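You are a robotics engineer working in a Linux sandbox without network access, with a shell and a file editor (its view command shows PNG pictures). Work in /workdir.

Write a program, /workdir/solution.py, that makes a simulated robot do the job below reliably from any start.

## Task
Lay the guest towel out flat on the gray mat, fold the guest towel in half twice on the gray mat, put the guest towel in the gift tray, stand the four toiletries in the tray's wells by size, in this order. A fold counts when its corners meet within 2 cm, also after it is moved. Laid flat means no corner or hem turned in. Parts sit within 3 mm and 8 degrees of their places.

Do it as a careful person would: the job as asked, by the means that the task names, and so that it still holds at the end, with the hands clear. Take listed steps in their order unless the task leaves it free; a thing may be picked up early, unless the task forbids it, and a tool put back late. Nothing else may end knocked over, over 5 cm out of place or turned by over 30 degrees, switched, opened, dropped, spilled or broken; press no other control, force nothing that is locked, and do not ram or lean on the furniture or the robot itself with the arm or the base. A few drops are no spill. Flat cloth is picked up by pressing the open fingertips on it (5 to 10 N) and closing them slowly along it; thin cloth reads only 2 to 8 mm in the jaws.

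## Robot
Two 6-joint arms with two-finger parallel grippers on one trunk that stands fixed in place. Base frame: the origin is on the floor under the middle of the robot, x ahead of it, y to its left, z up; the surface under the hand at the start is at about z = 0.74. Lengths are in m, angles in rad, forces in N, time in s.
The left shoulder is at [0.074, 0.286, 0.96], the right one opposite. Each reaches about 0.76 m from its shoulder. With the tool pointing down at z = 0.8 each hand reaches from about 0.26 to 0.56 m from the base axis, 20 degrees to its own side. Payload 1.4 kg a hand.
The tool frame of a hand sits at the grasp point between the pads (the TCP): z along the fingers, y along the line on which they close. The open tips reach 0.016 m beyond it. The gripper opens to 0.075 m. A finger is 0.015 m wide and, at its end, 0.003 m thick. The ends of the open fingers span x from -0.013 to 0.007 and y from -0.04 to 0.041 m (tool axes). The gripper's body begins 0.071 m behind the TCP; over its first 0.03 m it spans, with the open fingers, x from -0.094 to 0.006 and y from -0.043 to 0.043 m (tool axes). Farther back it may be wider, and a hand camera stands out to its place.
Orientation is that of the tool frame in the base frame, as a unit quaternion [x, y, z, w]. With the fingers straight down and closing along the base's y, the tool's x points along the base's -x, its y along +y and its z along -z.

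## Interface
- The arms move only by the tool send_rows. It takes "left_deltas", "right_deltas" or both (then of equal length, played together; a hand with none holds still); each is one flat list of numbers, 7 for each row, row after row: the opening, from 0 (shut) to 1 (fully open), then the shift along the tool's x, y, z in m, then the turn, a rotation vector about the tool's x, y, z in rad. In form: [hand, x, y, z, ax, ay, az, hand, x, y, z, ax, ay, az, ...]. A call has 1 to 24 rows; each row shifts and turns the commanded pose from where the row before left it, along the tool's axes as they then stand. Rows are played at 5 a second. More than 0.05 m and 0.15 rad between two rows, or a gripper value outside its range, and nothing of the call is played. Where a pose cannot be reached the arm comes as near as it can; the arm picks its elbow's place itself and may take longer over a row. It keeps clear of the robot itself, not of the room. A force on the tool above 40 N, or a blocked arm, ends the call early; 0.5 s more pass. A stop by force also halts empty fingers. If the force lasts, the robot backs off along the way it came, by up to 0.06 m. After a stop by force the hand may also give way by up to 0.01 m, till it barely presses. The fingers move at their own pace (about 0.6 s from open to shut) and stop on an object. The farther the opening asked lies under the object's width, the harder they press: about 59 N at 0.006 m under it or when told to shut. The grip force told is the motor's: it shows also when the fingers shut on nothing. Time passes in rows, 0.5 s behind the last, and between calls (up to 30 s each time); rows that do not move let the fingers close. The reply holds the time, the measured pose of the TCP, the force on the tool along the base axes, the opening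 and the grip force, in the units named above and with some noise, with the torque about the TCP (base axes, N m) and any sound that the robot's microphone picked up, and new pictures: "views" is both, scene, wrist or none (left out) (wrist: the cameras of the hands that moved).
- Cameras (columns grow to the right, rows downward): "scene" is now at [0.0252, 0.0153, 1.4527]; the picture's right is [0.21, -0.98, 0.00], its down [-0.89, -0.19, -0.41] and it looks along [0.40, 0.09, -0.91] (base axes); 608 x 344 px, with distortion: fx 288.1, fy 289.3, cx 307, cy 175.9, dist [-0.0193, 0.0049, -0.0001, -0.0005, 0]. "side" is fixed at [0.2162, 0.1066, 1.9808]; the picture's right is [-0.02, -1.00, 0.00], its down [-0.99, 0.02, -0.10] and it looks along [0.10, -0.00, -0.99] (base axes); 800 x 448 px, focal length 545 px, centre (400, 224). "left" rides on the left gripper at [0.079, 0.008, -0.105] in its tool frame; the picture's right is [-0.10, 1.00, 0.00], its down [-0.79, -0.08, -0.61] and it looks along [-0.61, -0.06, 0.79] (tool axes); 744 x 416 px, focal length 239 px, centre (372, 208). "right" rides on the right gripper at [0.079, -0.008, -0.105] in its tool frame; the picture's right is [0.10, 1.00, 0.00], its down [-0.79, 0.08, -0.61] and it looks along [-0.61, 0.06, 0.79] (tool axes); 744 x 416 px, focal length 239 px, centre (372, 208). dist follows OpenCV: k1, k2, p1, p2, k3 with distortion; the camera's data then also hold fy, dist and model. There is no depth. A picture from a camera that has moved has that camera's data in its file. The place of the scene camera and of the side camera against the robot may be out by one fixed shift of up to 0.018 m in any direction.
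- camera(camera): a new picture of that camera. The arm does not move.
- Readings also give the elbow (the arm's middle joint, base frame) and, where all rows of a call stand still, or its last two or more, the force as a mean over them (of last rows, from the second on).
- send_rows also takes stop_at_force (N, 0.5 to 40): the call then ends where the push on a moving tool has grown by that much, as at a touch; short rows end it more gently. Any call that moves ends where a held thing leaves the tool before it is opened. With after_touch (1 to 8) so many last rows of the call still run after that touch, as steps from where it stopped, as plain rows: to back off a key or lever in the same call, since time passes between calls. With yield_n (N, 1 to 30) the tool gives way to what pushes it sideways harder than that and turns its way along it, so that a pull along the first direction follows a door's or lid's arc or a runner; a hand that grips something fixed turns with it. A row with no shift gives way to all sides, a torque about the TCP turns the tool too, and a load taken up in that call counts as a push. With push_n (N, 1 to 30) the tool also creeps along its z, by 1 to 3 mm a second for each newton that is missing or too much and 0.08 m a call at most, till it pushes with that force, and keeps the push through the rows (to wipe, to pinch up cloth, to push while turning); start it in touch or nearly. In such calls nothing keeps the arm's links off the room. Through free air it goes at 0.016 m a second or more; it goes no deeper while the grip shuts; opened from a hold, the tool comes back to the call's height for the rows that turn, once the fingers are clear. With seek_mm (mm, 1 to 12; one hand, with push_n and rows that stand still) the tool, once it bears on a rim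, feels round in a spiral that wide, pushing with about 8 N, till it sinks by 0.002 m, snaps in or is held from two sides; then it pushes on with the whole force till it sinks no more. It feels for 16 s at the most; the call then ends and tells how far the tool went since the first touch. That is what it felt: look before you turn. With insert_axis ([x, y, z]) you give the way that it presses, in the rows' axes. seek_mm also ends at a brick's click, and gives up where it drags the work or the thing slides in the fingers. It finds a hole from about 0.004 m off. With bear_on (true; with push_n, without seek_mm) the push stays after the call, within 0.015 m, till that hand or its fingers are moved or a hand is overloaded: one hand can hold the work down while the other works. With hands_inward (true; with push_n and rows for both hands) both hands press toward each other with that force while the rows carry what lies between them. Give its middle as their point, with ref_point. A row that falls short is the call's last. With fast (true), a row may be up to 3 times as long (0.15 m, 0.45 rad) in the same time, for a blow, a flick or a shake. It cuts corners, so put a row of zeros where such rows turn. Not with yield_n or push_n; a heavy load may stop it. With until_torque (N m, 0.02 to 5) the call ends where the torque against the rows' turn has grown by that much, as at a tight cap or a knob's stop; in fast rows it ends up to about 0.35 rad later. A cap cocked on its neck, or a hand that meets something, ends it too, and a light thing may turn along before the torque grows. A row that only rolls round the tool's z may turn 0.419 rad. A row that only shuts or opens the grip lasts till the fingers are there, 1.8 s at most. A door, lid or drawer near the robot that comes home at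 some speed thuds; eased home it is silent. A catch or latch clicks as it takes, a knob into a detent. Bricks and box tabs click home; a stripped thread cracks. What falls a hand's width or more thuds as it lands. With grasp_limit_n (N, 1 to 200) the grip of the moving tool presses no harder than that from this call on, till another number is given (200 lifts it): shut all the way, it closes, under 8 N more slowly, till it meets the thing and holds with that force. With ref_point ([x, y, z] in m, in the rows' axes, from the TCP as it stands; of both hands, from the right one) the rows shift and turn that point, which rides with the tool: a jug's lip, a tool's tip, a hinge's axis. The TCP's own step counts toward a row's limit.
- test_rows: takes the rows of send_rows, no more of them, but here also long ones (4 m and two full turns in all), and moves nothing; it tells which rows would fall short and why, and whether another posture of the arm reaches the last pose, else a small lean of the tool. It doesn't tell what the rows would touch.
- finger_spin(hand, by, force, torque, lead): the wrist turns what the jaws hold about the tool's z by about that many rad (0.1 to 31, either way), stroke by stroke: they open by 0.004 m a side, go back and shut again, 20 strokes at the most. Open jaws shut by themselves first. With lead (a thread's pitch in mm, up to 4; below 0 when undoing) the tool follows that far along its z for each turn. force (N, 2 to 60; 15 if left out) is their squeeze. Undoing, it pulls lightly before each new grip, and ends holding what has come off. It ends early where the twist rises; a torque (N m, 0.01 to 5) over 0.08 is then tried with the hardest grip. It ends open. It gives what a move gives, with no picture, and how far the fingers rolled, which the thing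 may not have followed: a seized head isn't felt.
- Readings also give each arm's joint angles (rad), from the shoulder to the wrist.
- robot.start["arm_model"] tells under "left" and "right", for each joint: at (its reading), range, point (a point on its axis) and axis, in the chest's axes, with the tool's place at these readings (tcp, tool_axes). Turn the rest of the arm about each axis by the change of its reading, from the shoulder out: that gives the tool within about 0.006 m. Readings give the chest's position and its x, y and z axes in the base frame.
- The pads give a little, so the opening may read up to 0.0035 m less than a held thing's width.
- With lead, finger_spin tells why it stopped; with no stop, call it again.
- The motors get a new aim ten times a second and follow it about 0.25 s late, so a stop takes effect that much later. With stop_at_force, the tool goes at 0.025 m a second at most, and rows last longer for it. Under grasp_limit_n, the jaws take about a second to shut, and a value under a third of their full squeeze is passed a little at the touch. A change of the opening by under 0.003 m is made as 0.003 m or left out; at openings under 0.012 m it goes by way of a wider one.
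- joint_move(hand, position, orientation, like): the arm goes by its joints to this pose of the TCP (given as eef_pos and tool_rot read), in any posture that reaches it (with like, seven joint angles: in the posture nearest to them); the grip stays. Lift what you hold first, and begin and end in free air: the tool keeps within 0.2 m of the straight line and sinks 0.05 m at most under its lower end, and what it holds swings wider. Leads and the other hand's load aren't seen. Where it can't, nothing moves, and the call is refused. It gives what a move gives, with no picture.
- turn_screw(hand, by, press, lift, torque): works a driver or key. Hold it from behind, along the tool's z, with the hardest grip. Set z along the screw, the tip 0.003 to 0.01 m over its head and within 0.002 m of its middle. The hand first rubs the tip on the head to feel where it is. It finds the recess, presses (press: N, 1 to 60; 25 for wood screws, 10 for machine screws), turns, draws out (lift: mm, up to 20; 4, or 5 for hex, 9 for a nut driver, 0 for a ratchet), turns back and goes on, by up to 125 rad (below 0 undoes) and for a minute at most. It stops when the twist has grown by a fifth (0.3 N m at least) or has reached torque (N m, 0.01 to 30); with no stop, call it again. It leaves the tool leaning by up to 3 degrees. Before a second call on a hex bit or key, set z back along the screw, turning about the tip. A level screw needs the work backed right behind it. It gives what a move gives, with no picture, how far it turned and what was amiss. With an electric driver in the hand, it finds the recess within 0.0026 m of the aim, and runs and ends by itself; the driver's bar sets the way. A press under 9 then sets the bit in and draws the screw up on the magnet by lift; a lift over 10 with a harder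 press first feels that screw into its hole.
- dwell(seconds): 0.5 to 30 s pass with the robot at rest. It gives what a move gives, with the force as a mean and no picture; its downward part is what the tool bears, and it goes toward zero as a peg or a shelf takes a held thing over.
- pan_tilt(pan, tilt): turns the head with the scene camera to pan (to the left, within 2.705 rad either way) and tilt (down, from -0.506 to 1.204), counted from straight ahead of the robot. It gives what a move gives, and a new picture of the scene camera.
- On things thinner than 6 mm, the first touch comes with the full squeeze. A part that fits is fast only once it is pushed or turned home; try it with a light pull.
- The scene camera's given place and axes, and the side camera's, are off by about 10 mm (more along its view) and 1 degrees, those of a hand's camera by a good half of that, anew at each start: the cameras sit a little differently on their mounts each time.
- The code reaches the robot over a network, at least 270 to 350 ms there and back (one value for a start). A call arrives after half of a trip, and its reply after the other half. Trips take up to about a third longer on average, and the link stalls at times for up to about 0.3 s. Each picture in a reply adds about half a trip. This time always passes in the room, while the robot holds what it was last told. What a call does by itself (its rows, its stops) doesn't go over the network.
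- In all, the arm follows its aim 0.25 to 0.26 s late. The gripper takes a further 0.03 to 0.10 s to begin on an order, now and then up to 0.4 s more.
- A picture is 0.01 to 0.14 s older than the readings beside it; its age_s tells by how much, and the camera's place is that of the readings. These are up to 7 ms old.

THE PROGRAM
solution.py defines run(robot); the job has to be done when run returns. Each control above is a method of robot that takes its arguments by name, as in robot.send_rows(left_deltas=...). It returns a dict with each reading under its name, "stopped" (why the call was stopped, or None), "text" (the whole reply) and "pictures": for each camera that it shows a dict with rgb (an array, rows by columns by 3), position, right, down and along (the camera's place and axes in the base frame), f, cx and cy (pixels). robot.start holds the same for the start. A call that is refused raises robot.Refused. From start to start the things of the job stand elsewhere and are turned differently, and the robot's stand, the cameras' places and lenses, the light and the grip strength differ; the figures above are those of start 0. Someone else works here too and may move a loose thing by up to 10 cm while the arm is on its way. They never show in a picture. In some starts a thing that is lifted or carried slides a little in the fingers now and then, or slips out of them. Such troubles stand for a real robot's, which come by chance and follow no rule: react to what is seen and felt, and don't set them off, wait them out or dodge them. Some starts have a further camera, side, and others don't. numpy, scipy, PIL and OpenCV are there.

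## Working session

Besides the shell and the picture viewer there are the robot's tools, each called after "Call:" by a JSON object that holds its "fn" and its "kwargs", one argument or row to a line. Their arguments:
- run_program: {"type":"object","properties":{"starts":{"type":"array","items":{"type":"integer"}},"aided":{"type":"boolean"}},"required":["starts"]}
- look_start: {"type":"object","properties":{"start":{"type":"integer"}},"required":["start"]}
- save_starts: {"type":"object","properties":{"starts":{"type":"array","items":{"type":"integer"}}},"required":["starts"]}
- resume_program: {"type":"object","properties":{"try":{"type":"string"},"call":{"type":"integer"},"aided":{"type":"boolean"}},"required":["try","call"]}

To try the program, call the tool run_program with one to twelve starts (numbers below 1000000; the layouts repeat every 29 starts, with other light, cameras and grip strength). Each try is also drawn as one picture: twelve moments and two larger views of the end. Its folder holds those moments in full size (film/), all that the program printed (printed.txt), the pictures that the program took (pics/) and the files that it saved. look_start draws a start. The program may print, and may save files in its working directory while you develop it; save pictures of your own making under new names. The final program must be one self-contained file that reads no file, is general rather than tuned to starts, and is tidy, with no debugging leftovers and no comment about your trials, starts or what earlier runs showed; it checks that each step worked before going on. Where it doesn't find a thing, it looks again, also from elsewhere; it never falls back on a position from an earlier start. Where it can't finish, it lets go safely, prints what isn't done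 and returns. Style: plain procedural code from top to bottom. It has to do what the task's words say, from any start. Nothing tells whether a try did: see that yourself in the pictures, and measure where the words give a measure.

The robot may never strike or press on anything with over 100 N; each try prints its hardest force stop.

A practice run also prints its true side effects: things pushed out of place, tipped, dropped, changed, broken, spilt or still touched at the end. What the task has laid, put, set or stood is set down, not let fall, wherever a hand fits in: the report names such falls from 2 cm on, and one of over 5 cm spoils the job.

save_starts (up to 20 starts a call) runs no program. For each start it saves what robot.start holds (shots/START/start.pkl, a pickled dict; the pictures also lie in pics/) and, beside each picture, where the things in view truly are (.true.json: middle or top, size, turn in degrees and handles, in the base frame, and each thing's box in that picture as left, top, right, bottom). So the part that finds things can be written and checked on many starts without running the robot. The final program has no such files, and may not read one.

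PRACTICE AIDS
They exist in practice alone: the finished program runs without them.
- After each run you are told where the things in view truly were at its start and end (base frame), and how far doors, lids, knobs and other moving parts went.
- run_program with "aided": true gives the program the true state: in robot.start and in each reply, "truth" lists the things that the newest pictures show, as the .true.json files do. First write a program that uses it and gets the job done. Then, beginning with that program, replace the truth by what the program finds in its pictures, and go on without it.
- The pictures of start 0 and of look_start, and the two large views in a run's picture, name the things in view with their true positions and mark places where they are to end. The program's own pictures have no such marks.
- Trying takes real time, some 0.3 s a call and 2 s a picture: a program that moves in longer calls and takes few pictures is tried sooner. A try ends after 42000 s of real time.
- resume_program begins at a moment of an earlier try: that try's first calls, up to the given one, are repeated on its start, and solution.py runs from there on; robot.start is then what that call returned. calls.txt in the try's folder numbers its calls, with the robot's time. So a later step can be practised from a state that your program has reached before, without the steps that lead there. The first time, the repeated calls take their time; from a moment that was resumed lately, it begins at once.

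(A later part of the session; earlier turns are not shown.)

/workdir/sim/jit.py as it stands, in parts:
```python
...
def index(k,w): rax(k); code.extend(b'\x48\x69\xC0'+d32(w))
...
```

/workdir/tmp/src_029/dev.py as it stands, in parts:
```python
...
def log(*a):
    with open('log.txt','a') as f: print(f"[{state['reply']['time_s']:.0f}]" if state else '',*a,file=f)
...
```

```bash
cd /workdir; cat > tmp/old.py <<'E'
import sys,re,glob,numpy as np
np.set_printoptions(precision=1,suppress=True,sign='+')
for d in sorted(glob.glob(f'runs/{sys.argv[1]}_*')):
    order=None; w=''
    for l in open(d+'/log.txt'):
        if l.startswith('  #'): continue
        if re.match(r"\[\d+\] \{",l): V=eval(l[l.index('{'):])
        m=re.match(r'\[(\d+)\] closed \w+ \[.*?\] ([\d.]+)',l)
        if m: w='w%.1f'%(1000*float(m[2]))
        m=re.match(r'\[(\d+)\] (fold1|fold2|moved|after \w+|nipped|lifted4) TOWEL (\[\[.*?\]\]) open \S+ top (\S+)',l)
        if not m: continue
        c=np.array(eval(m[3]))*100
        if m[2]=='fold1':
            y=np.argsort(c[:,1]); R=y[:2][np.argsort(c[y[:2],2])]; L=y[2:][np.argsort(c[y[2:],2])]; order=[L[0],L[1],R[1],R[0]]; print(d[-9:],V.get('carry'),V.get('fold2')); continue
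        c=c[order]
        print('   %-9s'%m[2],w.ljust(6),'L1',c[0,:2],'al',c[1:,1]-c[0,1],'ac',c[1:,0]-c[0,0],'z',c[:,2]-74.1,'top %.1f'%(float(m[4])*100-74.1)); w=''
E
python3 tmp/old.py 024; python3 tmp/old.py 019; grep -n -A22 'def move_to_tray' src/x7.py
```

```text
_start350 None None
   fold2     w8.7   L1 [+45.7 +58.6] al [-0.1 +0.8 -1.3] ac [-0.4 -0.6 -0.3] z [+0.3 +0.9 +1.5 +2. ] top 4.0
   after v          L1 [+45.6 +58.4] al [-0.1 +0.9 -0.9] ac [-0.5 -0.6 -0.1] z [+0.2 +0.8 +1.1 +2.1] top 4.0
   nipped    w17.0  L1 [+44.2 +57.9] al [-0.1 +0.8 -1.2] ac [-0.8 -0.8 -0.8] z [+0.2 +0.9 +1.2 +2.4] top 4.2
   lifted4          L1 [+41.7 +58.9] al [-0.4 +0.6 -1.2] ac [+0.9 +1.  +1.6] z [+5.2 +7.9 +8.7 +9.4] top 13.7
   after b5         L1 [+47.  +58.3] al [+0.  +1.1 -0.6] ac [-1.4 -1.9 -0.9] z [+0.2 +0.9 +1.1 +2.2] top 4.8
_start381 None None
   fold2     w5.8   L1 [+45.6 +58.8] al [+0.5 -0.9 -2.3] ac [-1.8 +1.2 +0.7] z [+0.2 +1.1 +0.4 +1.8] top 3.6
   after flat        L1 [+45.9 +54.5] al [+0.7 -0.8 -2.2] ac [-1.3 +1.5 +1.1] z [+0.2 +0.8 +0.4 +1.7] top 3.5
   nipped    w17.0  L1 [+45.8 +53.6] al [+0.4 -1.2 -2.3] ac [-1.7 +0.4 -0.2] z [+0.3 +0.8 +0.7 +1.4] top 5.0
   lifted4          L1 [+43.6 +53.3] al [+1.4 +0.6 -0.8] ac [+0.2 +1.2 +1.4] z [+4.6 +9.6 +8.  +9.4] top 14.4
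   after b9         L1 [+44.1 +52.1] al [+2.4 +1.8 +0.5] ac [-1.8 +0.7 +0.9] z [+0.2 +0.5 +0.2 +1.2] top 4.8
_start412 None None
_start474 None None
_start507 None None
   fold2     w8.6   L1 [+43.3 +58.6] al [+0.7 +0.2 -2.5] ac [-0.8 -1.  +0. ] z [+0.2 +1.  +1.5 +2.7] top 4.4
   after flat        L1 [+42.9 +53.5] al [+0.5 +0.2 -1.9] ac [-0.8 -0.9 +0.4] z [+0.2 +0.9 +1.5 +2.2] top 4.3
   nipped    w13.8  L1 [+41.9 +53.1] al [+0.5 +0.1 -2.8] ac [-0.6 -0.5 +0.2] z [+0.2 +0.9 +1.4 +1.8] top 4.5
   lifted4          L1 [+40.2 +54.8] al [-0.6 -1.  -3.7] ac [+0.9 +1.2 +1.7] z [ +7.5  +9.8 +10.6  +9.8] top 14.5
   after b9         L1 [+42.7 +53.9] al [+0.2 -0.4 -2.6] ac [-0.1 +0.1 +1.3] z [+0.2 +0.9 +1.3 +2.1] top 4.2
_start570 None None
   fold2     w4.0   L1 [+48.1 +56.5] al [+0.2 -0.2 -2.4] ac [-1.3 +0.  +1.2] z [+0.2 +0.8 +1.4 +2.5] top 3.8
   nipped    w22.4  L1 [+47.3 +55.7] al [+0.1 -0.5 -2.3] ac [-1.  +0.6 +0.4] z [+0.2 +0.8 +1.2 +2.1] top 4.4
   lifted4          L1 [+45.4 +56.1] al [-0.2 -0.3 -2.2] ac [+0.3 +1.3 +1.6] z [ +7.4  +9.6  +9.7 +10.4] top 14.3
   after b5         L1 [+45.6 +54.2] al [+2.  +2.3 +0.3] ac [-0.4 +0.8 +2. ] z [+0.2 +1.1 +1.1 +1. ] top 5.1
   after v          L1 [+42.7 +52.9] al [+1.2 +1.5 -0.3] ac [+0.1 +1.1 +2.7] z [+0.2 +0.9 +0.7 +1. ] top 5.1
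_start602 None None
   fold2     w7.2   L1 [+45.9 +49.5] al [+0.3 -0.4 -2.8] ac [-2.5 -0.9 +1.6] z [+0.3 +0.8 +1.2 +0.5] top 3.9
   after v          L1 [+45.3 +49.1] al [+0.7 +0.  -2.5] ac [-2.2 -0.6 +2.1] z [+0.5 +0.9 +1.  +0.7] top 3.7
   nipped    w16.9  L1 [+43.6 +48.5] al [+0.3 -0.2 -1.9] ac [-1.7 -0.5 +1.1] z [+0.2 +0.8 +0.8 +1.6] top 4.8
   lifted4          L1 [+40.8 +50.2] al [-0.6 -0.8 -3.2] ac [+0.2 +1.  +2.5] z [+6.6 +9.7 +9.2 +6.9] top 14.1
   after b5         L1 [+38.3 +49.6] al [-0.5 +0.4 -2. ] ac [+3.4 +4.8 +8.1] z [+0.2 +0.2 +0.3 +0.5] top 4.8
_start633 None None
   fold2     w7.5   L1 [+48.6 +63.8] al [+0.1 -1.5 -3.2] ac [-1.  +0.6 +1.2] z [+0.2 +1.1 +1.2 +1.6] top 4.1
   after flat        L1 [+47.1 +60.2] al [+0.  -1.5 -3.3] ac [-0.9 +0.9 +1.5] z [+0.2 +1.2 +1.2 +1.5] top 4.0
   nipped    w14.7  L1 [+47.  +59.4] al [+0.2 -1.5 -3.8] ac [-1.3 +0.2 +0.5] z [+0.2 +1.1 +0.5 +1.4] top 4.9
   lifted4          L1 [+45.  +60.5] al [-0.3 -1.4 -3.3] ac [+0.5 +1.2 +1.3] z [ +6.4 +10.3  +8.4  +8.6] top 14.4
   after b9         L1 [+47.2 +58.9] al [+0.8 -0.7 -2.5] ac [-1.2 +0.9 +1.6] z [+1.1 +2.5 +1.8 +0.9] top 4.3
_start665 None None
   fold2     w7.6   L1 [+48.9 +58.5] al [+0.8 +0.2 -2. ] ac [-1.3 +0.  +1. ] z [+0.2 +0.8 +1.1 +1.1] top 4.0
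   after scoop        L1 [+49.2 +58.5] al [+0.9 +0.6 -2. ] ac [-1.1 +0.5 +1.7] z [+0.2 +0.7 +1.  +1.1] top 3.8
   nipped    w33.8  L1 [+48.3 +58.4] al [+0.3 +0.2 -2.6] ac [-1.  +0.5 +1.3] z [+0.2 +1.2 +1.  +1.4] top 4.6
   lifted4          L1 [+45.9 +60.2] al [-0.6 -0.8 -2.9] ac [+0.5 +2.1 +2.7] z [ +8.2 +11.1 +11.1  +9.9] top 15.1
   after b7         L1 [+49.9 +59. ] al [+0.3 +0.1 -2.9] ac [-1.2 +0.5 +1.7] z [+0.2 +0.7 +0.9 +1.5] top 4.0
_start695 None None
   fold2     w7.7   L1 [+51.1 +67.6] al [-0.2 -1.3 -3.5] ac [+0.1 +0.7 +1.2] z [+0.2 +0.8 +1.1 +1.9] top 4.3
   nipped    w15.7  L1 [+49.5 +67.8] al [-0.1 -1.3 -3. ] ac [+0.1 +0.5 -0.2] z [+0.2 +0.8 +1.  +1.5] top 4.5
   lifted4          L1 [+48.5 +68.5] al [+0.1 -1.2 -2.8] ac [+0.4 +1.  +0.5] z [+6.6 +8.7 +8.8 +8.7] top 13.3
   after b5         L1 [+50.7 +65.8] al [+1.6 +0.5 -1.8] ac [+0.  +1.  +1.7] z [+0.2 +0.6 +1.1 +1.9] top 4.0
_start111 ('nip', 'crease') None
   fold2     w6.9   L1 [+42.1 +64.2] al [+1.5 +3.5 +1.3] ac [-0.9 -2.3 -3.8] z [+0.2 +1.  +1.  +1.7] top 3.5
   lifted4   w16.8  L1 [+45.  +52.7] al [+0.9 +2.2 -0.5] ac [-0.5 -2.4 -3.2] z [+20.1 +20.1 +19.9 +21.4] top 23.8
   moved            L1 [+37.6 +15.9] al [-0.7 -2.3 -2.7] ac [-1.6 -3.3 -2.2] z [+1.7 +1.8 +1.7 +4.3] top 5.8
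_start118 ('clamp', 'nip') None
   fold2     w8.6   L1 [+37.6 +41.9] al [+0.3 -3.6 -1.8] ac [+0.7 +3.6 +2.2] z [+0.3 +1.3 +0.2 +0.5] top 3.4
   lifted4   w11.5  L1 [+40.3 +24.4] al [+0.4 -0.1 -0.1] ac [+0.6 +2.8 +1.8] z [+22.4 +23.8 +20.2 +21.1] top 25.9
   moved            L1 [+58.7  -7. ] al [-1.  -1.7 -2. ] ac [-6.7 -4.4 -1. ] z [+3.5 +4.5 +1.7 +3.5] top 7.5
_start149 ('nip', 'clamp') None
   fold2     w8.3   L1 [+39.3 +45.5] al [-2.4 -4.5 -1.1] ac [+0.  +2.1 -0.8] z [+0.7 +3.  +0.2 +0.3] top 4.0
   lifted4   w40.6  L1 [+40.2 +30.4] al [-1.1 -1.4 -1.3] ac [-0.1 +1.6 -0.9] z [+19.9 +22.7 +20.9 +18.7] top 25.5
   moved            L1 [+43.9  +5.8] al [+1.5 -0.7 -3. ] ac [+0.3 +1.6 -0.3] z [+1.7 +5.2 +2.1 +1.7] top 6.8
_start191 ('crease', 'clamp') None
   fold2     w7.4   L1 [+47.4 +46.9] al [+0.9 +1.7 +0.5] ac [-0.1 -0.5 -3. ] z [+0.2 +0.6 +1.6 +3.5] top 4.4
   lifted4   w10.9  L1 [+48.2 +47.7] al [+0.6 +2.1 +2.9] ac [-1.  -0.7 -1.6] z [+6.5 +7.3 +7.3 +9.7] top 25.6
   moved            L1 [+46.1 +48.7] al [+0.9 +1.9 +0. ] ac [-1.3 -1.6 -2.6] z [+0.3 +0.8 +1.6 +2.7] top 4.6
   lifted4   w9.7   L1 [+45.5 +36.1] al [-1.2 -2.  -3. ] ac [-0.6 -0.1 -0.8] z [+20.3 +21.1 +21.8 +24.1] top 24.4
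   moved            L1 [+60.4  -8.5] al [+0.6 +0.6 +1.7] ac [+1.7 +1.4 -1. ] z [+2.8 +4.3 +5.3 +5.7] top 6.4
_start209 ('nip', 'crease') None
   fold2     w7.7   L1 [+46.  +37.6] al [-0.2 -5.8 -0.9] ac [+0.4 +2.5 -0.1] z [+0.7 +1.9 +0.2 +0.2] top 3.2
   lifted4   w15.4  L1 [+41.6 +25.8] al [+0.4 -3.7 -1.1] ac [+0.6 +4.9 +1.3] z [+20.1 +22.7 +18.6 +18.8] top 24.5
   moved            L1 [+60.2  -7.4] al [+0.4 +1.  -0.9] ac [-0.3 -1.1 -0.6] z [+3.5 +4.7 +1.7 +3. ] top 6.7
_start275 ('nip', 'clamp') None
   fold2     w9.0   L1 [+44.  +56.9] al [+0.4 +1.1 -1.1] ac [-1.9 -2.3 -1.3] z [+0.3 +0.9 +1.4 +2.3] top 4.2
   lifted4   w15.1  L1 [+43.2 +42.3] al [+0.7 +1.1 +0.1] ac [-1.6 -1.6 -0.7] z [+18.2 +19.4 +19.9 +21.8] top 24.9
   moved            L1 [+44.9 +56.5] al [+2.2 +2.4 +0.4] ac [-1.7 -1.7 -0.2] z [+0.4 +0.7 +1.2 +1.8] top 4.0
   lifted4   w10.4  L1 [+41.  +43.4] al [-2.1 -2.1 -2.5] ac [-0.6 -0.1 +0.4] z [+21.3 +22.1 +22.6 +26.8] top 26.8
   moved            L1 [+53.5  +0.6] al [-0.9 -1.9 -4.1] ac [+2.7 +2.7 +1.8] z [+1.7 +1.7 +2.  +4.5] top 5.5
_start309 ('crease', 'clamp') None
   fold2     w8.0   L1 [+41.8 +41.7] al [+0.3 -2.  +2.6] ac [-1.5 +2.9 -0.8] z [+0.8 +1.8 +0.2 +0.2] top 4.0
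   lifted4   w9.5   L1 [+39.3 +44.7] al [+0.9 -2.1 +0.1] ac [+0.2 +4.3 -0.8] z [+7.1 +8.6 +6.3 +3.4] top 25.3
   moved            L1 [+37.7 +43.2] al [-0.7 -0.5 +2.8] ac [+0.6 +5.1 -2.4] z [+1.2 +2.1 +0.3 +0.2] top 3.8
_start341 ('nip', 'crease') None
   fold2     w9.4   L1 [+41.  +37.1] al [+0.6 -3.5 -0.9] ac [+0.1 +2.6 +0. ] z [+0.7 +1.5 +0.2 +0.3] top 3.4
   lifted4   w40.3  L1 [+40.2 +23. ] al [+0.6 -1.  -0.5] ac [+0.  +2.7 +0.3] z [+22.  +22.6 +23.4 +21.8] top 25.8
   moved            L1 [+46.9  +0.7] al [+0.5 +2.7 +0.1] ac [-1.  +2.3 +1.5] z [+1.7 +1.7 +2.6 +1.7] top 5.6
_start369 ('clamp', 'nip') None
   fold2     w12.2  L1 [+45.5 +62.9] al [+0.1 -2.4 -4.9] ac [-9.1 -5.5 +0.5] z [+0.2 +2.  +1.9 +1. ] top 4.6
9_start86 ('crease', 'clamp') None
   fold2     w8.9   L1 [+40.1 +49.9] al [-1.9 -2.3 -0.6] ac [+1.9 -1.  +0.1] z [+0.7 +1.3 +0.2 +0.2] top 3.8
   lifted4   w8.9   L1 [+39.  +51.4] al [-0.4 -4.4 -3. ] ac [+3.8 +3.3 +3.2] z [+6.1 +9.4 +5.1 +5.5] top 25.7
   moved            L1 [+37.6 +51. ] al [-2.4 -3.6 -1.8] ac [+3.1 +3.5 +3.9] z [+1.4 +1.3 +0.2 +0.4] top 3.5
   lifted4   w13.9  L1 [+38.4 +32.6] al [-0.8 -0.2 +1.3] ac [+3.  +2.1 +2. ] z [+20.1 +24.  +18.8 +21. ] top 26.0
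   moved            L1 [+52.8 +11.7] al [-0.8 -5.7 -1.2] ac [+2.4 +2.6 +2.5] z [+2.4 +5.9 +1.7 +3.5] top 6.5
```

```bash
cd /workdir; python3 tools/ops.py 028 depth2 squeeze from2 flap2 cant2 | grep -v after | grep -B2 fold2 | grep -v '^--' | cut -c1-150; python3 tools/ops.py 027 depth2 from2 flap2| grep -B2 fold2 | grep -v '^--' | cut -c1-150; cat tools/c2.py | head -30
```

```text
start1743 [0]{'depth2': 0.035, 'squeeze': 200, 'from2': 0.03, 'flap2': 0.038, 'cant2': 1.0}
    228 fold1 stays(+0.1 -0.6) moves(+0.4 +0.4) top 2.2 w3.8 w4.4
    270 fold2      al +0.1 -0.2 -1.5  ac -0.6 +0.9 +0.1  z [0.  0.6 0.4 2.3] gap 1.4 span 1.8 top 3.7 w4.4 cant0.70
start1791 [0]{'depth2': 0.035, 'squeeze': 200, 'from2': 0.03, 'flap2': 0.038, 'cant2': 1.0}
    209 fold1 stays(+0.2 -0.1) moves(+0.4 +0.8) top 2.3 w4.4 w5.2
    243 fold2      al +0.1 +0.1 -1.6  ac -0.1 +0.6 -0.6  z [0.  0.6 1.  1.8] gap 1.7 span 2.0 top 4.1 w4.4 cant0.50
start1819 [0]{'depth2': 0.035, 'squeeze': 200, 'from2': 0.03, 'flap2': 0.038, 'cant2': 1.0}
    230 fold1 stays(-0.0 +0.4) moves(+0.7 +0.3) top 2.4 w4.9 w3.5
    271 fold2      al -0.4 -1.8 -3.5  ac +0.3 +1.9 +1.0  z [0.  1.  1.  1.8] gap 1.7 span 3.6 top 4.4 w3.8 cant0.80
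start1866 [0]{'depth2': 0.035, 'squeeze': 12, 'from2': 0.03, 'flap2': 0.038, 'cant2': 1.0}
    223 fold1 stays(+0.0 -0.3) moves(+1.2 -0.6) top 2.5 w4.3 w3.8
    256 fold2      al -0.2 -1.3 -3.4  ac -0.3 -0.0 +0.5  z [0.  0.6 1.1 1.7] gap 2.1 span 3.4 top 3.8 w5.4 cant0.75
start1886 [0]{'depth2': 0.035, 'squeeze': 12, 'from2': 0.03, 'flap2': 0.038, 'cant2': 1.0}
    188 fold1 stays(+0.5 -0.5) moves(+0.7 +0.6) top 2.4 w5.4 w3.2
    231 fold2      al +0.3 -1.1 -2.2  ac -0.4 +1.5 +0.3  z [0.  0.5 0.8 1.8] gap 1.1 span 2.6 top 4.2 w6.8 cant0.75
start1926 [0]{'depth2': 0.035, 'squeeze': 12, 'from2': 0.03, 'flap2': 0.038, 'cant2': 1.0}
    195 fold1 stays(+0.1 -0.4) moves(+0.4 -0.1) top 2.3 w4.9 w4.0
    238 fold2      al +0.1 +0.0 -2.5  ac -0.2 +1.3 +0.6  z [0.  1.  1.  2.5] gap 2.5 span 2.7 top 4.4 w5.9 cant0.60
start1968 [0]{'depth2': 0.035, 'squeeze': 12, 'from2': 0.03, 'flap2': 0.038, 'cant2': 1.0}
    232 fold1 stays(+0.2 -0.9) moves(+1.2 +0.7) top 2.3 w4.8 w3.8
    273 fold2      al +0.3 +0.6 -1.1  ac -0.3 +1.2 +0.7  z [0.  0.6 1.1 2.4] gap 1.7 span 1.7 top 4.4 w6.3 cant0.16
start2000 [0]{'depth2': 0.035, 'squeeze': 12, 'from2': 0.02, 'flap2': 0.038, 'cant2': 1.0}
    218 fold1 stays(+0.2 -0.9) moves(+0.8 +0.8) top 2.1 w7.4 w3.6
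    250 fold2      al +0.1 +0.1 -1.6  ac -0.8 -0.3 +0.1  z [0.  0.6 1.1 1.7] gap 1.7 span 1.9 top 4.1 w7.8 cant0.75
start2016 [0]{'depth2': 0.035, 'squeeze': 12, 'from2': 0.02, 'flap2': 0.038, 'cant2': 1.0}
    355 fold1 stays(-0.5 +1.7) moves(+0.7 +1.1) top 2.2 w3.8 w3.8
    398 fold2      al -0.5 -8.7 -10.9  ac +1.7 -0.3 -1.0  z [0.  0.6 1.2 2.2] gap 2.2 span 10.9 top 5.5 w3.8 cant0.90
start2048 [0]{'depth2': 0.035, 'squeeze': 12, 'from2': 0.02, 'flap2': 0.038, 'cant2': 1.0}
    208 fold1 stays(+0.3 +0.6) moves(+0.8 +0.7) top 2.5 w6.2 w3.4
    249 fold2      al +0.3 -0.7 -1.9  ac +0.5 +1.2 +0.4  z [0.  0.5 1.  1.8] gap 1.2 span 2.2 top 4.6 w5.9 cant0.76
start2061 [0]{'depth2': 0.035, 'squeeze': 12, 'from2': 0.02, 'flap2': 0.038, 'cant2': 1.0}
    298 fold1 stays(+0.3 -0.4) moves(+0.7 -0.7) top 2.8 w2.5 w5.5
    342 fold2      al +0.5 -2.2 -3.7  ac -0.4 +0.4 +0.6  z [0.  0.6 1.3 2.3] gap 1.5 span 4.3 top 3.6 w7.8 cant0.30
start1392 [0]{'depth2': 0.035, 'from2': 0.03, 'flap2': 0.055}
    326 fold1 stays(-1.2 +0.5) moves(-0.9 -1.0) top 2.1 w4.1 w3.0
    383 fold2      al -1.2 +1.8 -2.8  ac +0.5 -1.5 +0.4  z [0.  0.6 1.7 1.7] gap 4.6 span 5.0 top 5.0 w4.3
start1433 [0]{'depth2': 0.035, 'from2': 0.03, 'flap2': 0.055}
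    238 fold1 stays(-0.8 +0.8) moves(-0.2 -0.0) top 2.5 w4.8 w4.8
    292 fold2      al -0.6 +2.6 -0.8  ac +1.0 -0.2 +0.1  z [0.  0.9 1.6 1.9] gap 3.4 span 3.4 top 5.6 w4.8
start1482 [0]{'depth2': 0.035, 'from2': 0.03, 'flap2': 0.045}
    209 fold1 stays(-0.6 +0.4) moves(+0.1 +0.0) top 2.4 w4.8 w3.0
    259 fold2      al -0.2 +1.1 -1.1  ac +0.3 -0.9 -0.8  z [0.  1.3 1.4 2.5] gap 2.2 span 2.2 top 4.0 w8.7
start1529 [0]{'depth2': 0.035, 'from2': 0.03, 'flap2': 0.055}
    224 fold1 stays(+0.0 +0.3) moves(+0.5 +0.3) top 2.5 w2.6 w2.7
    272 fold2      al -0.2 +0.1 -2.6  ac +0.3 +0.6 +1.3  z [0.  0.6 1.3 2.5] gap 2.6 span 2.9 top 4.9 w4.8
start1559 [0]{'depth2': 0.035, 'from2': 0.03, 'flap2': 0.055}
    171 fold1 stays(-0.3 -0.1) moves(-0.3 -0.0) top 2.3 w3.8 w6.0
    215 fold2      al -0.4 +0.3 -3.0  ac +0.2 -0.6 +0.8  z [0.  0.9 1.1 2.4] gap 3.4 span 3.6 top 5.7 w4.8
start1581 [0]{'depth2': 0.035, 'from2': 0.03, 'flap2': 0.045}
    256 fold1 stays(-0.4 -1.1) moves(-0.7 -1.6) top 2.2 w6.6 w6.6
    313 fold2      al -0.7 +2.1 -1.6  ac -0.7 -3.1 -0.9  z [0.  0.8 1.1 2.7] gap 3.7 span 4.3 top 5.1 w6.6
start1596 [0]{'depth2': 0.035, 'from2': 0.03, 'flap2': 0.045}
    236 fold1 stays(-0.8 +0.9) moves(-0.3 +1.1) top 2.3 w4.8 w3.5
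    290 fold2      al -0.6 +3.3 -0.2  ac +1.1 -0.4 -0.1  z [0.  0.6 0.2 2.2] gap 3.4 span 4.1 top 5.5 w6.4
start1633 [0]{'depth2': 0.035, 'from2': 0.03, 'flap2': 0.055}
    316 fold1 stays(-0.4 -0.6) moves(-0.0 -1.3) top 2.2 w7.0 w4.7
    372 fold2      al -0.4 +0.9 -1.3  ac -0.6 -2.4 -0.7  z [0.  1.3 1.4 2.1] gap 2.2 span 2.8 top 4.1 w8.6
start1663 [0]{'depth2': 0.035, 'from2': 0.03, 'flap2': 0.055}
    223 fold1 stays(-0.7 +0.8) moves(-0.5 -0.5) top 2.2 w4.2 w2.6
    275 fold2      al -0.7 +1.9 -2.1  ac +0.9 -0.0 +0.5  z [0.  1.1 1.7 2.2] gap 4.0 span 4.1 top 5.0 w5.9
start1695 [0]{'depth2': 0.035, 'from2': 0.03, 'flap2': 0.045}
    222 fold1 stays(-0.5 +0.1) moves(+0.2 +0.2) top 2.5 w3.5 w3.0
    274 fold2      al -0.4 +3.0 -0.8  ac +0.3 -0.6 -2.2  z [0.  0.8 1.9 1.9] gap 3.8 span 4.1 top 5.1 w7.6
start1728 [0]{'depth2': 0.035, 'from2': 0.03, 'flap2': 0.045}
    325 fold1 stays(-0.8 -0.2) moves(-0.4 -0.6) top 2.4 w3.1 w3.6
    379 fold2      al -0.8 +2.8 -2.0  ac -0.1 -1.6 -0.3  z [0.  0.6 1.2 3.3] gap 4.9 span 5.1 top 6.1 w7.3
# c2.py RUN : L3 and L4 in the tool frame (cm; along fingers from tip (flap), closing axis toward scoop side, hemward) from the fold-2 grip on
import sys,re,glob,numpy as np
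sys.path.insert(0,'/workdir/tools')
from env import *
load_src('a_base','b_move','c_see','d_survey','e_tray','f_hand',g=globals())
for d in sorted(glob.glob(f'/workdir/runs/{sys.argv[1]}_*')):
    T={e['n']:e for e in trace(d.split('/')[-1])}; order=None; way=-1 if "'way': -1" in open(d+'/log.txt').read() else 1; n=0; on=False
    for l in open(d+'/log.txt'):
        if l.startswith('  #'): n=int(l.split()[0][1:]); continue
        m=re.match(r'\[(\d+)\] fold1 TOWEL (\[\[.*?\]\]) open',l)
        if m:
            c=np.array(eval(m[2])); y=np.argsort(c[:,1]); R=y[:2][np.argsort(c[y[:2],2])]; L=y[2:][np.argsort(c[y[2:],2])]; order=[L[0],L[1],R[1],R[0]][::way]; on=True; c=c[order]*100
            al=unit((c[0]-c[3])[:2]); print(d[-4:],'before: L3 inside by %.1f, hemward %.1f, z %.1f %.1f'%((c[2]-c[3])[:2]@al,(c[2]-c[3])[:2]@(-way*left_of(al)),c[2,2]-74.1,c[3,2]-74.1)); c0=c
        if 'fold2 TOWEL' in l: on=False
        if on and re.match(r'\[\d+\] (closed|held2|far)',l):
            e=T[n]; t=things(e['reply']).get('guest towel')
            if not t: continue
            state['error']=e['st']['error']; state['reply']=e['reply']; tip=fingertip('left'); Rm=measured('left')[1]; o=(np.array(t['own_corners'])[order][2:]-tip)@Rm*100*[1,way,-1]
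            print('    %-7s'%l.split()[1],' | '.join('flap %+.1f y %+.1f x %+.1f'%tuple(p[::-1]) for p in o),'d %.1f'%(o[0,2]-o[1,2]),'w %.1f'%(1000*grip_width('left')),'cant %.2f'%grip_angles(Rm)[1], 'tip in by %.1f z %.1f'%((tip*100-c0[3])[:2]@al,tip[2]*100-74.1) if 'closed' in l else '')
```

```bash
cd /workdir; sed -n '/^def second_fold/,/^def packet_grip/p' tmp/src_028/i_fold.py; grep -A3 'V=dict' tmp/src_028/x14.py; python3 tools/c2.py 029 2>/dev/null | cut -c1-150
```

```text
def second_fold(rim):
    """Lay the strip's one end on its other. The fingers roll over with it, so that its two layers stay together."""
    way, draw = V["way"], V["draw"]
    near_stays, near_moves, moves, stays = corners_of(rim)[[0, 1, 2, 3] if way > 0 else [1, 0, 3, 2]]
    along = unit(stays - moves)
    grip = clamp(moves + unit(near_moves - moves) * V["from2"], along, way, V["depth2"], 2, play=0.15)
    span = length(stays - moves) - grip["depth"] - draw

    def track_of(grip):
        up = ((0.0, draw + 0.04, 0.3), (0.06, draw + 0.035, 0.1)) if draw else ((0.06, 0.045, 0.4),)
        return [hover(grip, *stop) for stop in ((0.012, 0.035, 0.5), *up, (0.5 * span, 0.06 + 0.2 * draw, 0.0), (span - 0.085, 0.06, -0.35))]
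    log("fold2", steady_tilt("left", grip, track_of))
    track = track_of(grip)
    if not take({"left": grip}, rim, V["squeeze"]) or not carry({"left": track + track[-1:]}, 0.025, "wrist"):
        return False
    end = turned_over(grip, stays - along * draw, -way * left_of(along), V["from2"] - 0.003 - V["across2"], V["flap2"])
    follow_corners({"left": end}, 0.06)
    end["turn"] = np.array([grip["turn"][0], grip["turn"][1], 0.0])
    cant = slant_for("left", end, 0.016, 0.15, V["cant2"])
    if not carry({"left": [hover(end, 0.006, 0.045, cant)] * 2}, 0.015, "wrist"):
        return False
    follow_edge("left", end)
    cant = slant_for("left", end, 0.016, 0.15, cant)
    move({"left": [air_step("left", *hover(end, 0.0, 0.027, cant), rows=3)]})
    for k in range(3):
        goal = air_step("left", *hover(end, 0.0, 0.027, cant))[:2]
        if k and length(goal[0] - measured("left")[0]) < 0.003 or not correct({"left": goal}, "wrist"):
            break
        follow_edge("left", end)
    tw("held2")
    slip_out("left", end, 0.011, 0.15)
    return True


def packet_grip(make, pose, half, side, **rest):
    V=dict(way=way,draw=(0.0,0.08,0.08,0.08)[v%4],cant2=1.0,pre=dict(left=0.006,right=0.008) if way>0 else dict(left=-0.005*(v%4==2),right=0.0),squeeze=(200,12,12)[v//4],from2=(0.03,0.03,0.02)[v//4],cant3=(0,0.75,0.75)[v%3],
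           inset=0.02,flap1=dict(left=0.038+0.002*way,right=0.038-0.002*way),depth2=0.035,flap2=0.038,across2=0.0,drag=0.01,brush3=0.04,aside=0.02,depth=0.05,least=0.0,end=430); log(V)
    if fake(): survey(); truth_solids()
    else: log('survey',look_around(),state.get('mat'),state.get('tray'),true_thing('gift tray'),state['solids'].get('board'),true_thing('black prep board'))
2088 before: L3 inside by 0.5, hemward 0.2, z 1.1 0.2
    closed  flap +2.7 y -0.0 x -1.6 | flap +0.2 y -0.7 x -2.0 d 2.6 w 8.0 cant -0.47 tip in by 3.4 z 0.4
    far     flap +2.7 y +0.2 x -1.6 | flap +0.1 y +0.0 x -1.9 d 2.6 w 4.9 cant 0.34 
    far     flap +2.7 y +0.2 x -1.7 | flap -0.0 y +0.0 x -2.0 d 2.7 w 4.9 cant 0.44 
    held2   flap +2.7 y +0.1 x -1.7 | flap -0.0 y -0.0 x -2.1 d 2.7 w 5.3 cant 0.40 
2119 before: L3 inside by 0.5, hemward -0.0, z 1.6 0.2
    closed  flap +1.3 y -0.6 x -2.2 | flap -0.3 y -0.8 x -2.3 d 1.6 w 14.4 cant -0.43 tip in by 3.7 z 0.8
    far     flap +1.8 y -0.3 x -2.2 | flap -0.5 y -0.7 x -2.3 d 2.2 w 13.6 cant 0.33 
    far     flap +1.7 y -0.3 x -2.2 | flap -0.5 y -0.7 x -2.3 d 2.3 w 13.6 cant 0.44 
    held2   flap +1.7 y -0.4 x -2.2 | flap -0.8 y -0.7 x -2.4 d 2.5 w 13.2 cant 0.65 
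2149 before: L3 inside by 0.7, hemward -0.1, z 1.5 0.2
    closed  flap +2.3 y -1.3 x -1.9 | flap -0.2 y -1.1 x -2.6 d 2.5 w 14.4 cant -0.42 tip in by 3.6 z 0.9
    far     flap +2.5 y -1.1 x -1.8 | flap -0.8 y -1.0 x -2.3 d 3.3 w 14.0 cant 0.33 
    far     flap +2.3 y -1.2 x -1.9 | flap -0.8 y -1.2 x -2.4 d 3.2 w 14.0 cant 0.44 
    held2   flap +2.2 y -1.0 x -1.8 | flap -1.1 y -1.1 x -2.2 d 3.3 w 14.0 cant 0.80 
2180 before: L3 inside by 0.8, hemward 0.5, z 1.3 0.2
    closed  flap +2.0 y -0.3 x -2.4 | flap +0.2 y -1.0 x -2.1 d 1.8 w 9.9 cant -0.46 tip in by 2.8 z 0.8
    far     flap +2.3 y +0.5 x -2.8 | flap +0.4 y -0.2 x -2.3 d 1.9 w 5.8 cant 0.33 
    far     flap +2.3 y +0.4 x -2.9 | flap +0.4 y -0.2 x -2.5 d 1.9 w 5.4 cant 0.44 
    held2   flap +1.7 y +0.4 x -3.4 | flap +0.4 y -0.3 x -2.4 d 1.2 w 5.4 cant 0.76 
2211 before: L3 inside by 1.4, hemward 1.3, z 1.3 0.2
    closed  flap +4.0 y -0.3 x -3.1 | flap +0.6 y -1.0 x -2.0 d 3.4 w 9.4 cant -0.46 tip in by 4.9 z 0.2
    far     flap +3.1 y -0.5 x -3.0 | flap -0.1 y -0.8 x -1.8 d 3.2 w 6.2 cant 0.32 
    far     flap +2.9 y -0.5 x -3.0 | flap -0.2 y -0.8 x -1.8 d 3.1 w 6.2 cant 0.42 
    held2   flap +2.6 y -0.5 x -3.0 | flap -0.5 y -0.8 x -1.8 d 3.1 w 6.2 cant 0.60 
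2241 before: L3 inside by 0.3, hemward -0.0, z 1.0 0.2
    closed  flap +1.3 y -0.9 x -2.5 | flap +0.2 y -1.1 x -2.6 d 1.0 w 13.6 cant -0.43 tip in by 3.6 z 0.5
    far     flap +0.9 y -0.5 x -2.7 | flap -0.5 y -0.6 x -2.4 d 1.4 w 11.5 cant 0.34 
    far     flap +0.8 y -0.6 x -2.7 | flap -0.7 y -0.6 x -2.5 d 1.4 w 11.4 cant 0.44 
    held2   flap +0.5 y -0.4 x -2.8 | flap -0.9 y -0.5 x -2.5 d 1.4 w 9.1 cant 0.75 
2271 before: L3 inside by 0.1, hemward -1.5, z 1.9 0.5
    closed  flap +2.4 y -0.4 x -1.1 | flap +0.6 y -1.4 x -2.0 d 1.8 w 10.1 cant -0.46 tip in by 2.8 z 0.5
    far     flap +2.7 y +0.1 x -0.8 | flap -4.9 y +0.3 x -3.9 d 7.6 w 3.2 cant 0.34 
    far     flap +2.5 y +0.1 x -0.8 | flap -4.8 y -1.3 x -4.0 d 7.3 w 3.2 cant 0.44 
    held2   flap +2.5 y +0.1 x -0.9 | flap -3.9 y -2.9 x -4.3 d 6.4 w 3.2 cant 0.45 
2302 before: L3 inside by 0.2, hemward 0.6, z 1.4 0.2
    closed  flap +1.6 y -0.8 x -2.4 | flap +0.1 y -0.9 x -1.6 d 1.4 w 13.1 cant -0.43 tip in by 3.5 z 0.5
    far     flap +0.6 y -0.2 x -2.6 | flap +0.0 y -0.1 x -1.6 d 0.5 w 6.5 cant 0.33 
    far     flap +0.5 y -0.2 x -2.6 | flap -0.1 y -0.3 x -1.6 d 0.6 w 6.5 cant 0.44 
    held2   flap +0.3 y -0.3 x -2.7 | flap -0.2 y -0.3 x -1.7 d 0.5 w 6.5 cant 0.60 
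2334 before: L3 inside by 0.7, hemward -0.3, z 0.8 0.2
    closed  flap +3.4 y -0.9 x -1.6 | flap +0.3 y -1.6 x -2.6 d 3.1 w 14.9 cant -0.43 tip in by 3.5 z 0.6
    far     flap +3.2 y -0.2 x -2.0 | flap -0.3 y -0.9 x -2.7 d 3.5 w 14.6 cant 0.34 
    far     flap +3.2 y -0.3 x -2.1 | flap -0.3 y -1.0 x -2.7 d 3.5 w 14.6 cant 0.44 
    held2   flap +3.0 y -0.1 x -2.2 | flap -0.6 y -0.9 x -2.7 d 3.7 w 14.5 cant 0.75 
2365 before: L3 inside by 0.8, hemward -0.4, z 1.9 0.2
    closed  flap +2.7 y +0.0 x -1.6 | flap -0.0 y -0.7 x -2.5 d 2.7 w 5.1 cant -0.47 tip in by 3.4 z 0.7
    far     flap +2.7 y +0.2 x -1.8 | flap -0.1 y -1.2 x -1.8 d 2.7 w 5.4 cant 0.33 
    far     flap +2.6 y +0.2 x -1.9 | flap -0.1 y -1.4 x -1.9 d 2.7 w 5.4 cant 0.44 
    held2   flap +2.4 y +0.1 x -1.8 | flap -0.2 y -1.4 x -2.0 d 2.6 w 5.4 cant 0.40 
2426 before: L3 inside by 0.4, hemward -0.2, z 1.3 0.3
    closed  flap +2.6 y -1.1 x -2.4 | flap -0.0 y -1.4 x -2.9 d 2.6 w 16.2 cant -0.43 tip in by 3.7 z 0.9
    far     flap +2.7 y -0.4 x -2.3 | flap -0.0 y -0.7 x -2.8 d 2.8 w 16.2 cant 0.33 
    far     flap +2.7 y -0.5 x -2.3 | flap -0.1 y -0.9 x -2.8 d 2.8 w 16.2 cant 0.43 
    held2   flap +2.7 y -0.4 x -2.2 | flap -0.2 y -0.7 x -2.8 d 2.9 w 16.1 cant 0.65 
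```

```bash
cd /workdir; python3 tools/c2.py 028 2>/dev/null | cut -c1-150
```

```text
1743 before: L3 inside by 0.4, hemward 0.4, z 1.4 0.2
    closed  flap +2.3 y -0.5 x -1.7 | flap -0.2 y -0.6 x -2.5 d 2.5 w 4.4 cant -0.47 tip in by 3.5 z 1.0
    far     flap +2.5 y -0.4 x -1.8 | flap -0.1 y -0.5 x -2.6 d 2.6 w 4.3 cant 0.32 
    held2   flap +2.1 y -0.4 x -1.9 | flap -0.5 y -0.5 x -2.5 d 2.6 w 4.3 cant 0.70 
1791 before: L3 inside by 0.4, hemward 0.8, z 1.4 0.2
    closed  flap +2.3 y -0.6 x -2.6 | flap +0.3 y -0.7 x -2.7 d 2.1 w 4.4 cant -0.46 tip in by 3.4 z 0.7
    far     flap +1.9 y -0.3 x -2.6 | flap -0.3 y -0.5 x -2.7 d 2.2 w 4.4 cant 0.33 
    held2   flap +1.6 y -0.3 x -2.6 | flap -0.6 y -0.5 x -2.6 d 2.2 w 4.4 cant 0.50 
1819 before: L3 inside by 0.7, hemward 0.3, z 1.7 0.2
    closed  flap -0.1 y -0.1 x -2.6 | flap -1.4 y -0.6 x -0.9 d 1.2 w 3.8 cant -0.47 tip in by 2.4 z 1.2
    far     flap +0.4 y +0.2 x -2.5 | flap -0.3 y -0.4 x -1.1 d 0.7 w 3.5 cant 0.33 
    held2   flap +0.3 y -0.3 x -2.5 | flap -0.5 y -1.0 x -1.1 d 0.8 w 3.5 cant 0.80 
1866 before: L3 inside by 1.2, hemward -0.6, z 2.5 0.2
    closed  flap +0.4 y -0.2 x -2.8 | flap -1.2 y -1.2 x -2.3 d 1.6 w 5.4 cant -0.47 tip in by 2.3 z 1.1
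    far     flap +0.2 y -0.2 x -2.8 | flap -1.8 y -0.5 x -2.1 d 2.0 w 5.1 cant 0.34 
    held2   flap -0.0 y -0.3 x -2.8 | flap -2.1 y -0.6 x -1.9 d 2.1 w 5.1 cant 0.75 
1886 before: L3 inside by 0.7, hemward 0.6, z 1.5 0.2
    closed  flap +1.4 y -0.0 x -3.1 | flap -0.1 y -0.3 x -1.4 d 1.5 w 6.8 cant -0.47 tip in by 2.9 z 1.0
    far     flap +1.6 y +0.3 x -3.1 | flap +0.4 y +0.1 x -1.4 d 1.2 w 6.0 cant 0.33 
    held2   flap +1.7 y +0.3 x -3.3 | flap +0.3 y +0.1 x -1.5 d 1.4 w 5.0 cant 0.75 
1926 before: L3 inside by 0.4, hemward -0.1, z 1.8 0.2
    closed  flap +2.0 y +0.1 x -1.9 | flap -0.1 y -0.4 x -2.1 d 2.1 w 5.9 cant -0.49 tip in by 3.4 z 0.6
    far     flap +2.4 y +0.4 x -2.0 | flap +0.5 y -0.3 x -2.0 d 1.9 w 5.8 cant 0.33 
    held2   flap +2.2 y +0.3 x -2.2 | flap +0.1 y -0.8 x -1.8 d 2.1 w 5.8 cant 0.60 
1968 before: L3 inside by 1.2, hemward 0.7, z 0.7 0.2
    closed  flap +1.9 y +0.3 x -3.3 | flap -0.1 y -0.4 x -2.1 d 1.9 w 6.3 cant 0.49 tip in by 3.3 z 0.5
    far     flap +1.4 y +0.7 x -3.6 | flap -0.3 y -0.0 x -2.1 d 1.7 w 6.5 cant -0.33 
    held2   flap +1.2 y +0.6 x -3.5 | flap -0.5 y -0.2 x -1.9 d 1.7 w 6.5 cant -0.16 
2000 before: L3 inside by 0.8, hemward 0.8, z 1.4 0.2
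    closed  flap +1.0 y -0.5 x -2.5 | flap -0.4 y -0.7 x -0.4 d 1.4 w 7.8 cant -0.47 tip in by 2.9 z 1.1
    far     flap +1.1 y -0.2 x -2.5 | flap +0.2 y -0.3 x -0.3 d 0.9 w 5.1 cant 0.33 
    held2   flap +0.8 y -0.3 x -2.5 | flap -0.0 y -0.4 x -0.4 d 0.8 w 5.1 cant 0.75 
2016 before: L3 inside by 0.7, hemward 1.1, z 1.3 0.2
    closed  flap +0.0 y -0.2 x +0.0 | flap -0.4 y -0.4 x +1.7 d 0.4 w 3.8 cant -0.46 tip in by 2.3 z 1.6
    far     flap +1.1 y -0.0 x -0.3 | flap +0.5 y -0.1 x +1.4 d 0.5 w 3.5 cant 0.34 
    held2   flap +1.3 y -0.4 x -0.5 | flap +1.1 y -1.4 x +1.7 d 0.2 w 2.9 cant 0.90 
2048 before: L3 inside by 0.8, hemward 0.7, z 1.5 0.2
    closed  flap +0.3 y -0.1 x -2.3 | flap -0.2 y -0.3 x -0.1 d 0.5 w 5.9 cant -0.48 tip in by 3.1 z 1.1
    far     flap +0.8 y +0.0 x -2.4 | flap +0.4 y -0.0 x -0.1 d 0.4 w 5.3 cant 0.33 
    held2   flap +0.7 y -0.2 x -2.3 | flap +0.2 y -0.3 x -0.0 d 0.6 w 5.3 cant 0.76 
2061 before: L3 inside by 0.7, hemward -0.7, z 1.3 0.2
    closed  flap +2.2 y -0.1 x -0.4 | flap +0.0 y -0.5 x -2.0 d 2.1 w 7.8 cant 0.47 tip in by 3.5 z 0.6
    far     flap +1.8 y +0.1 x -0.4 | flap +0.2 y -0.1 x -1.9 d 1.6 w 5.3 cant -0.34 
    held2   flap +1.5 y +0.1 x -0.3 | flap -0.1 y -0.1 x -1.9 d 1.6 w 5.3 cant -0.30 
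```

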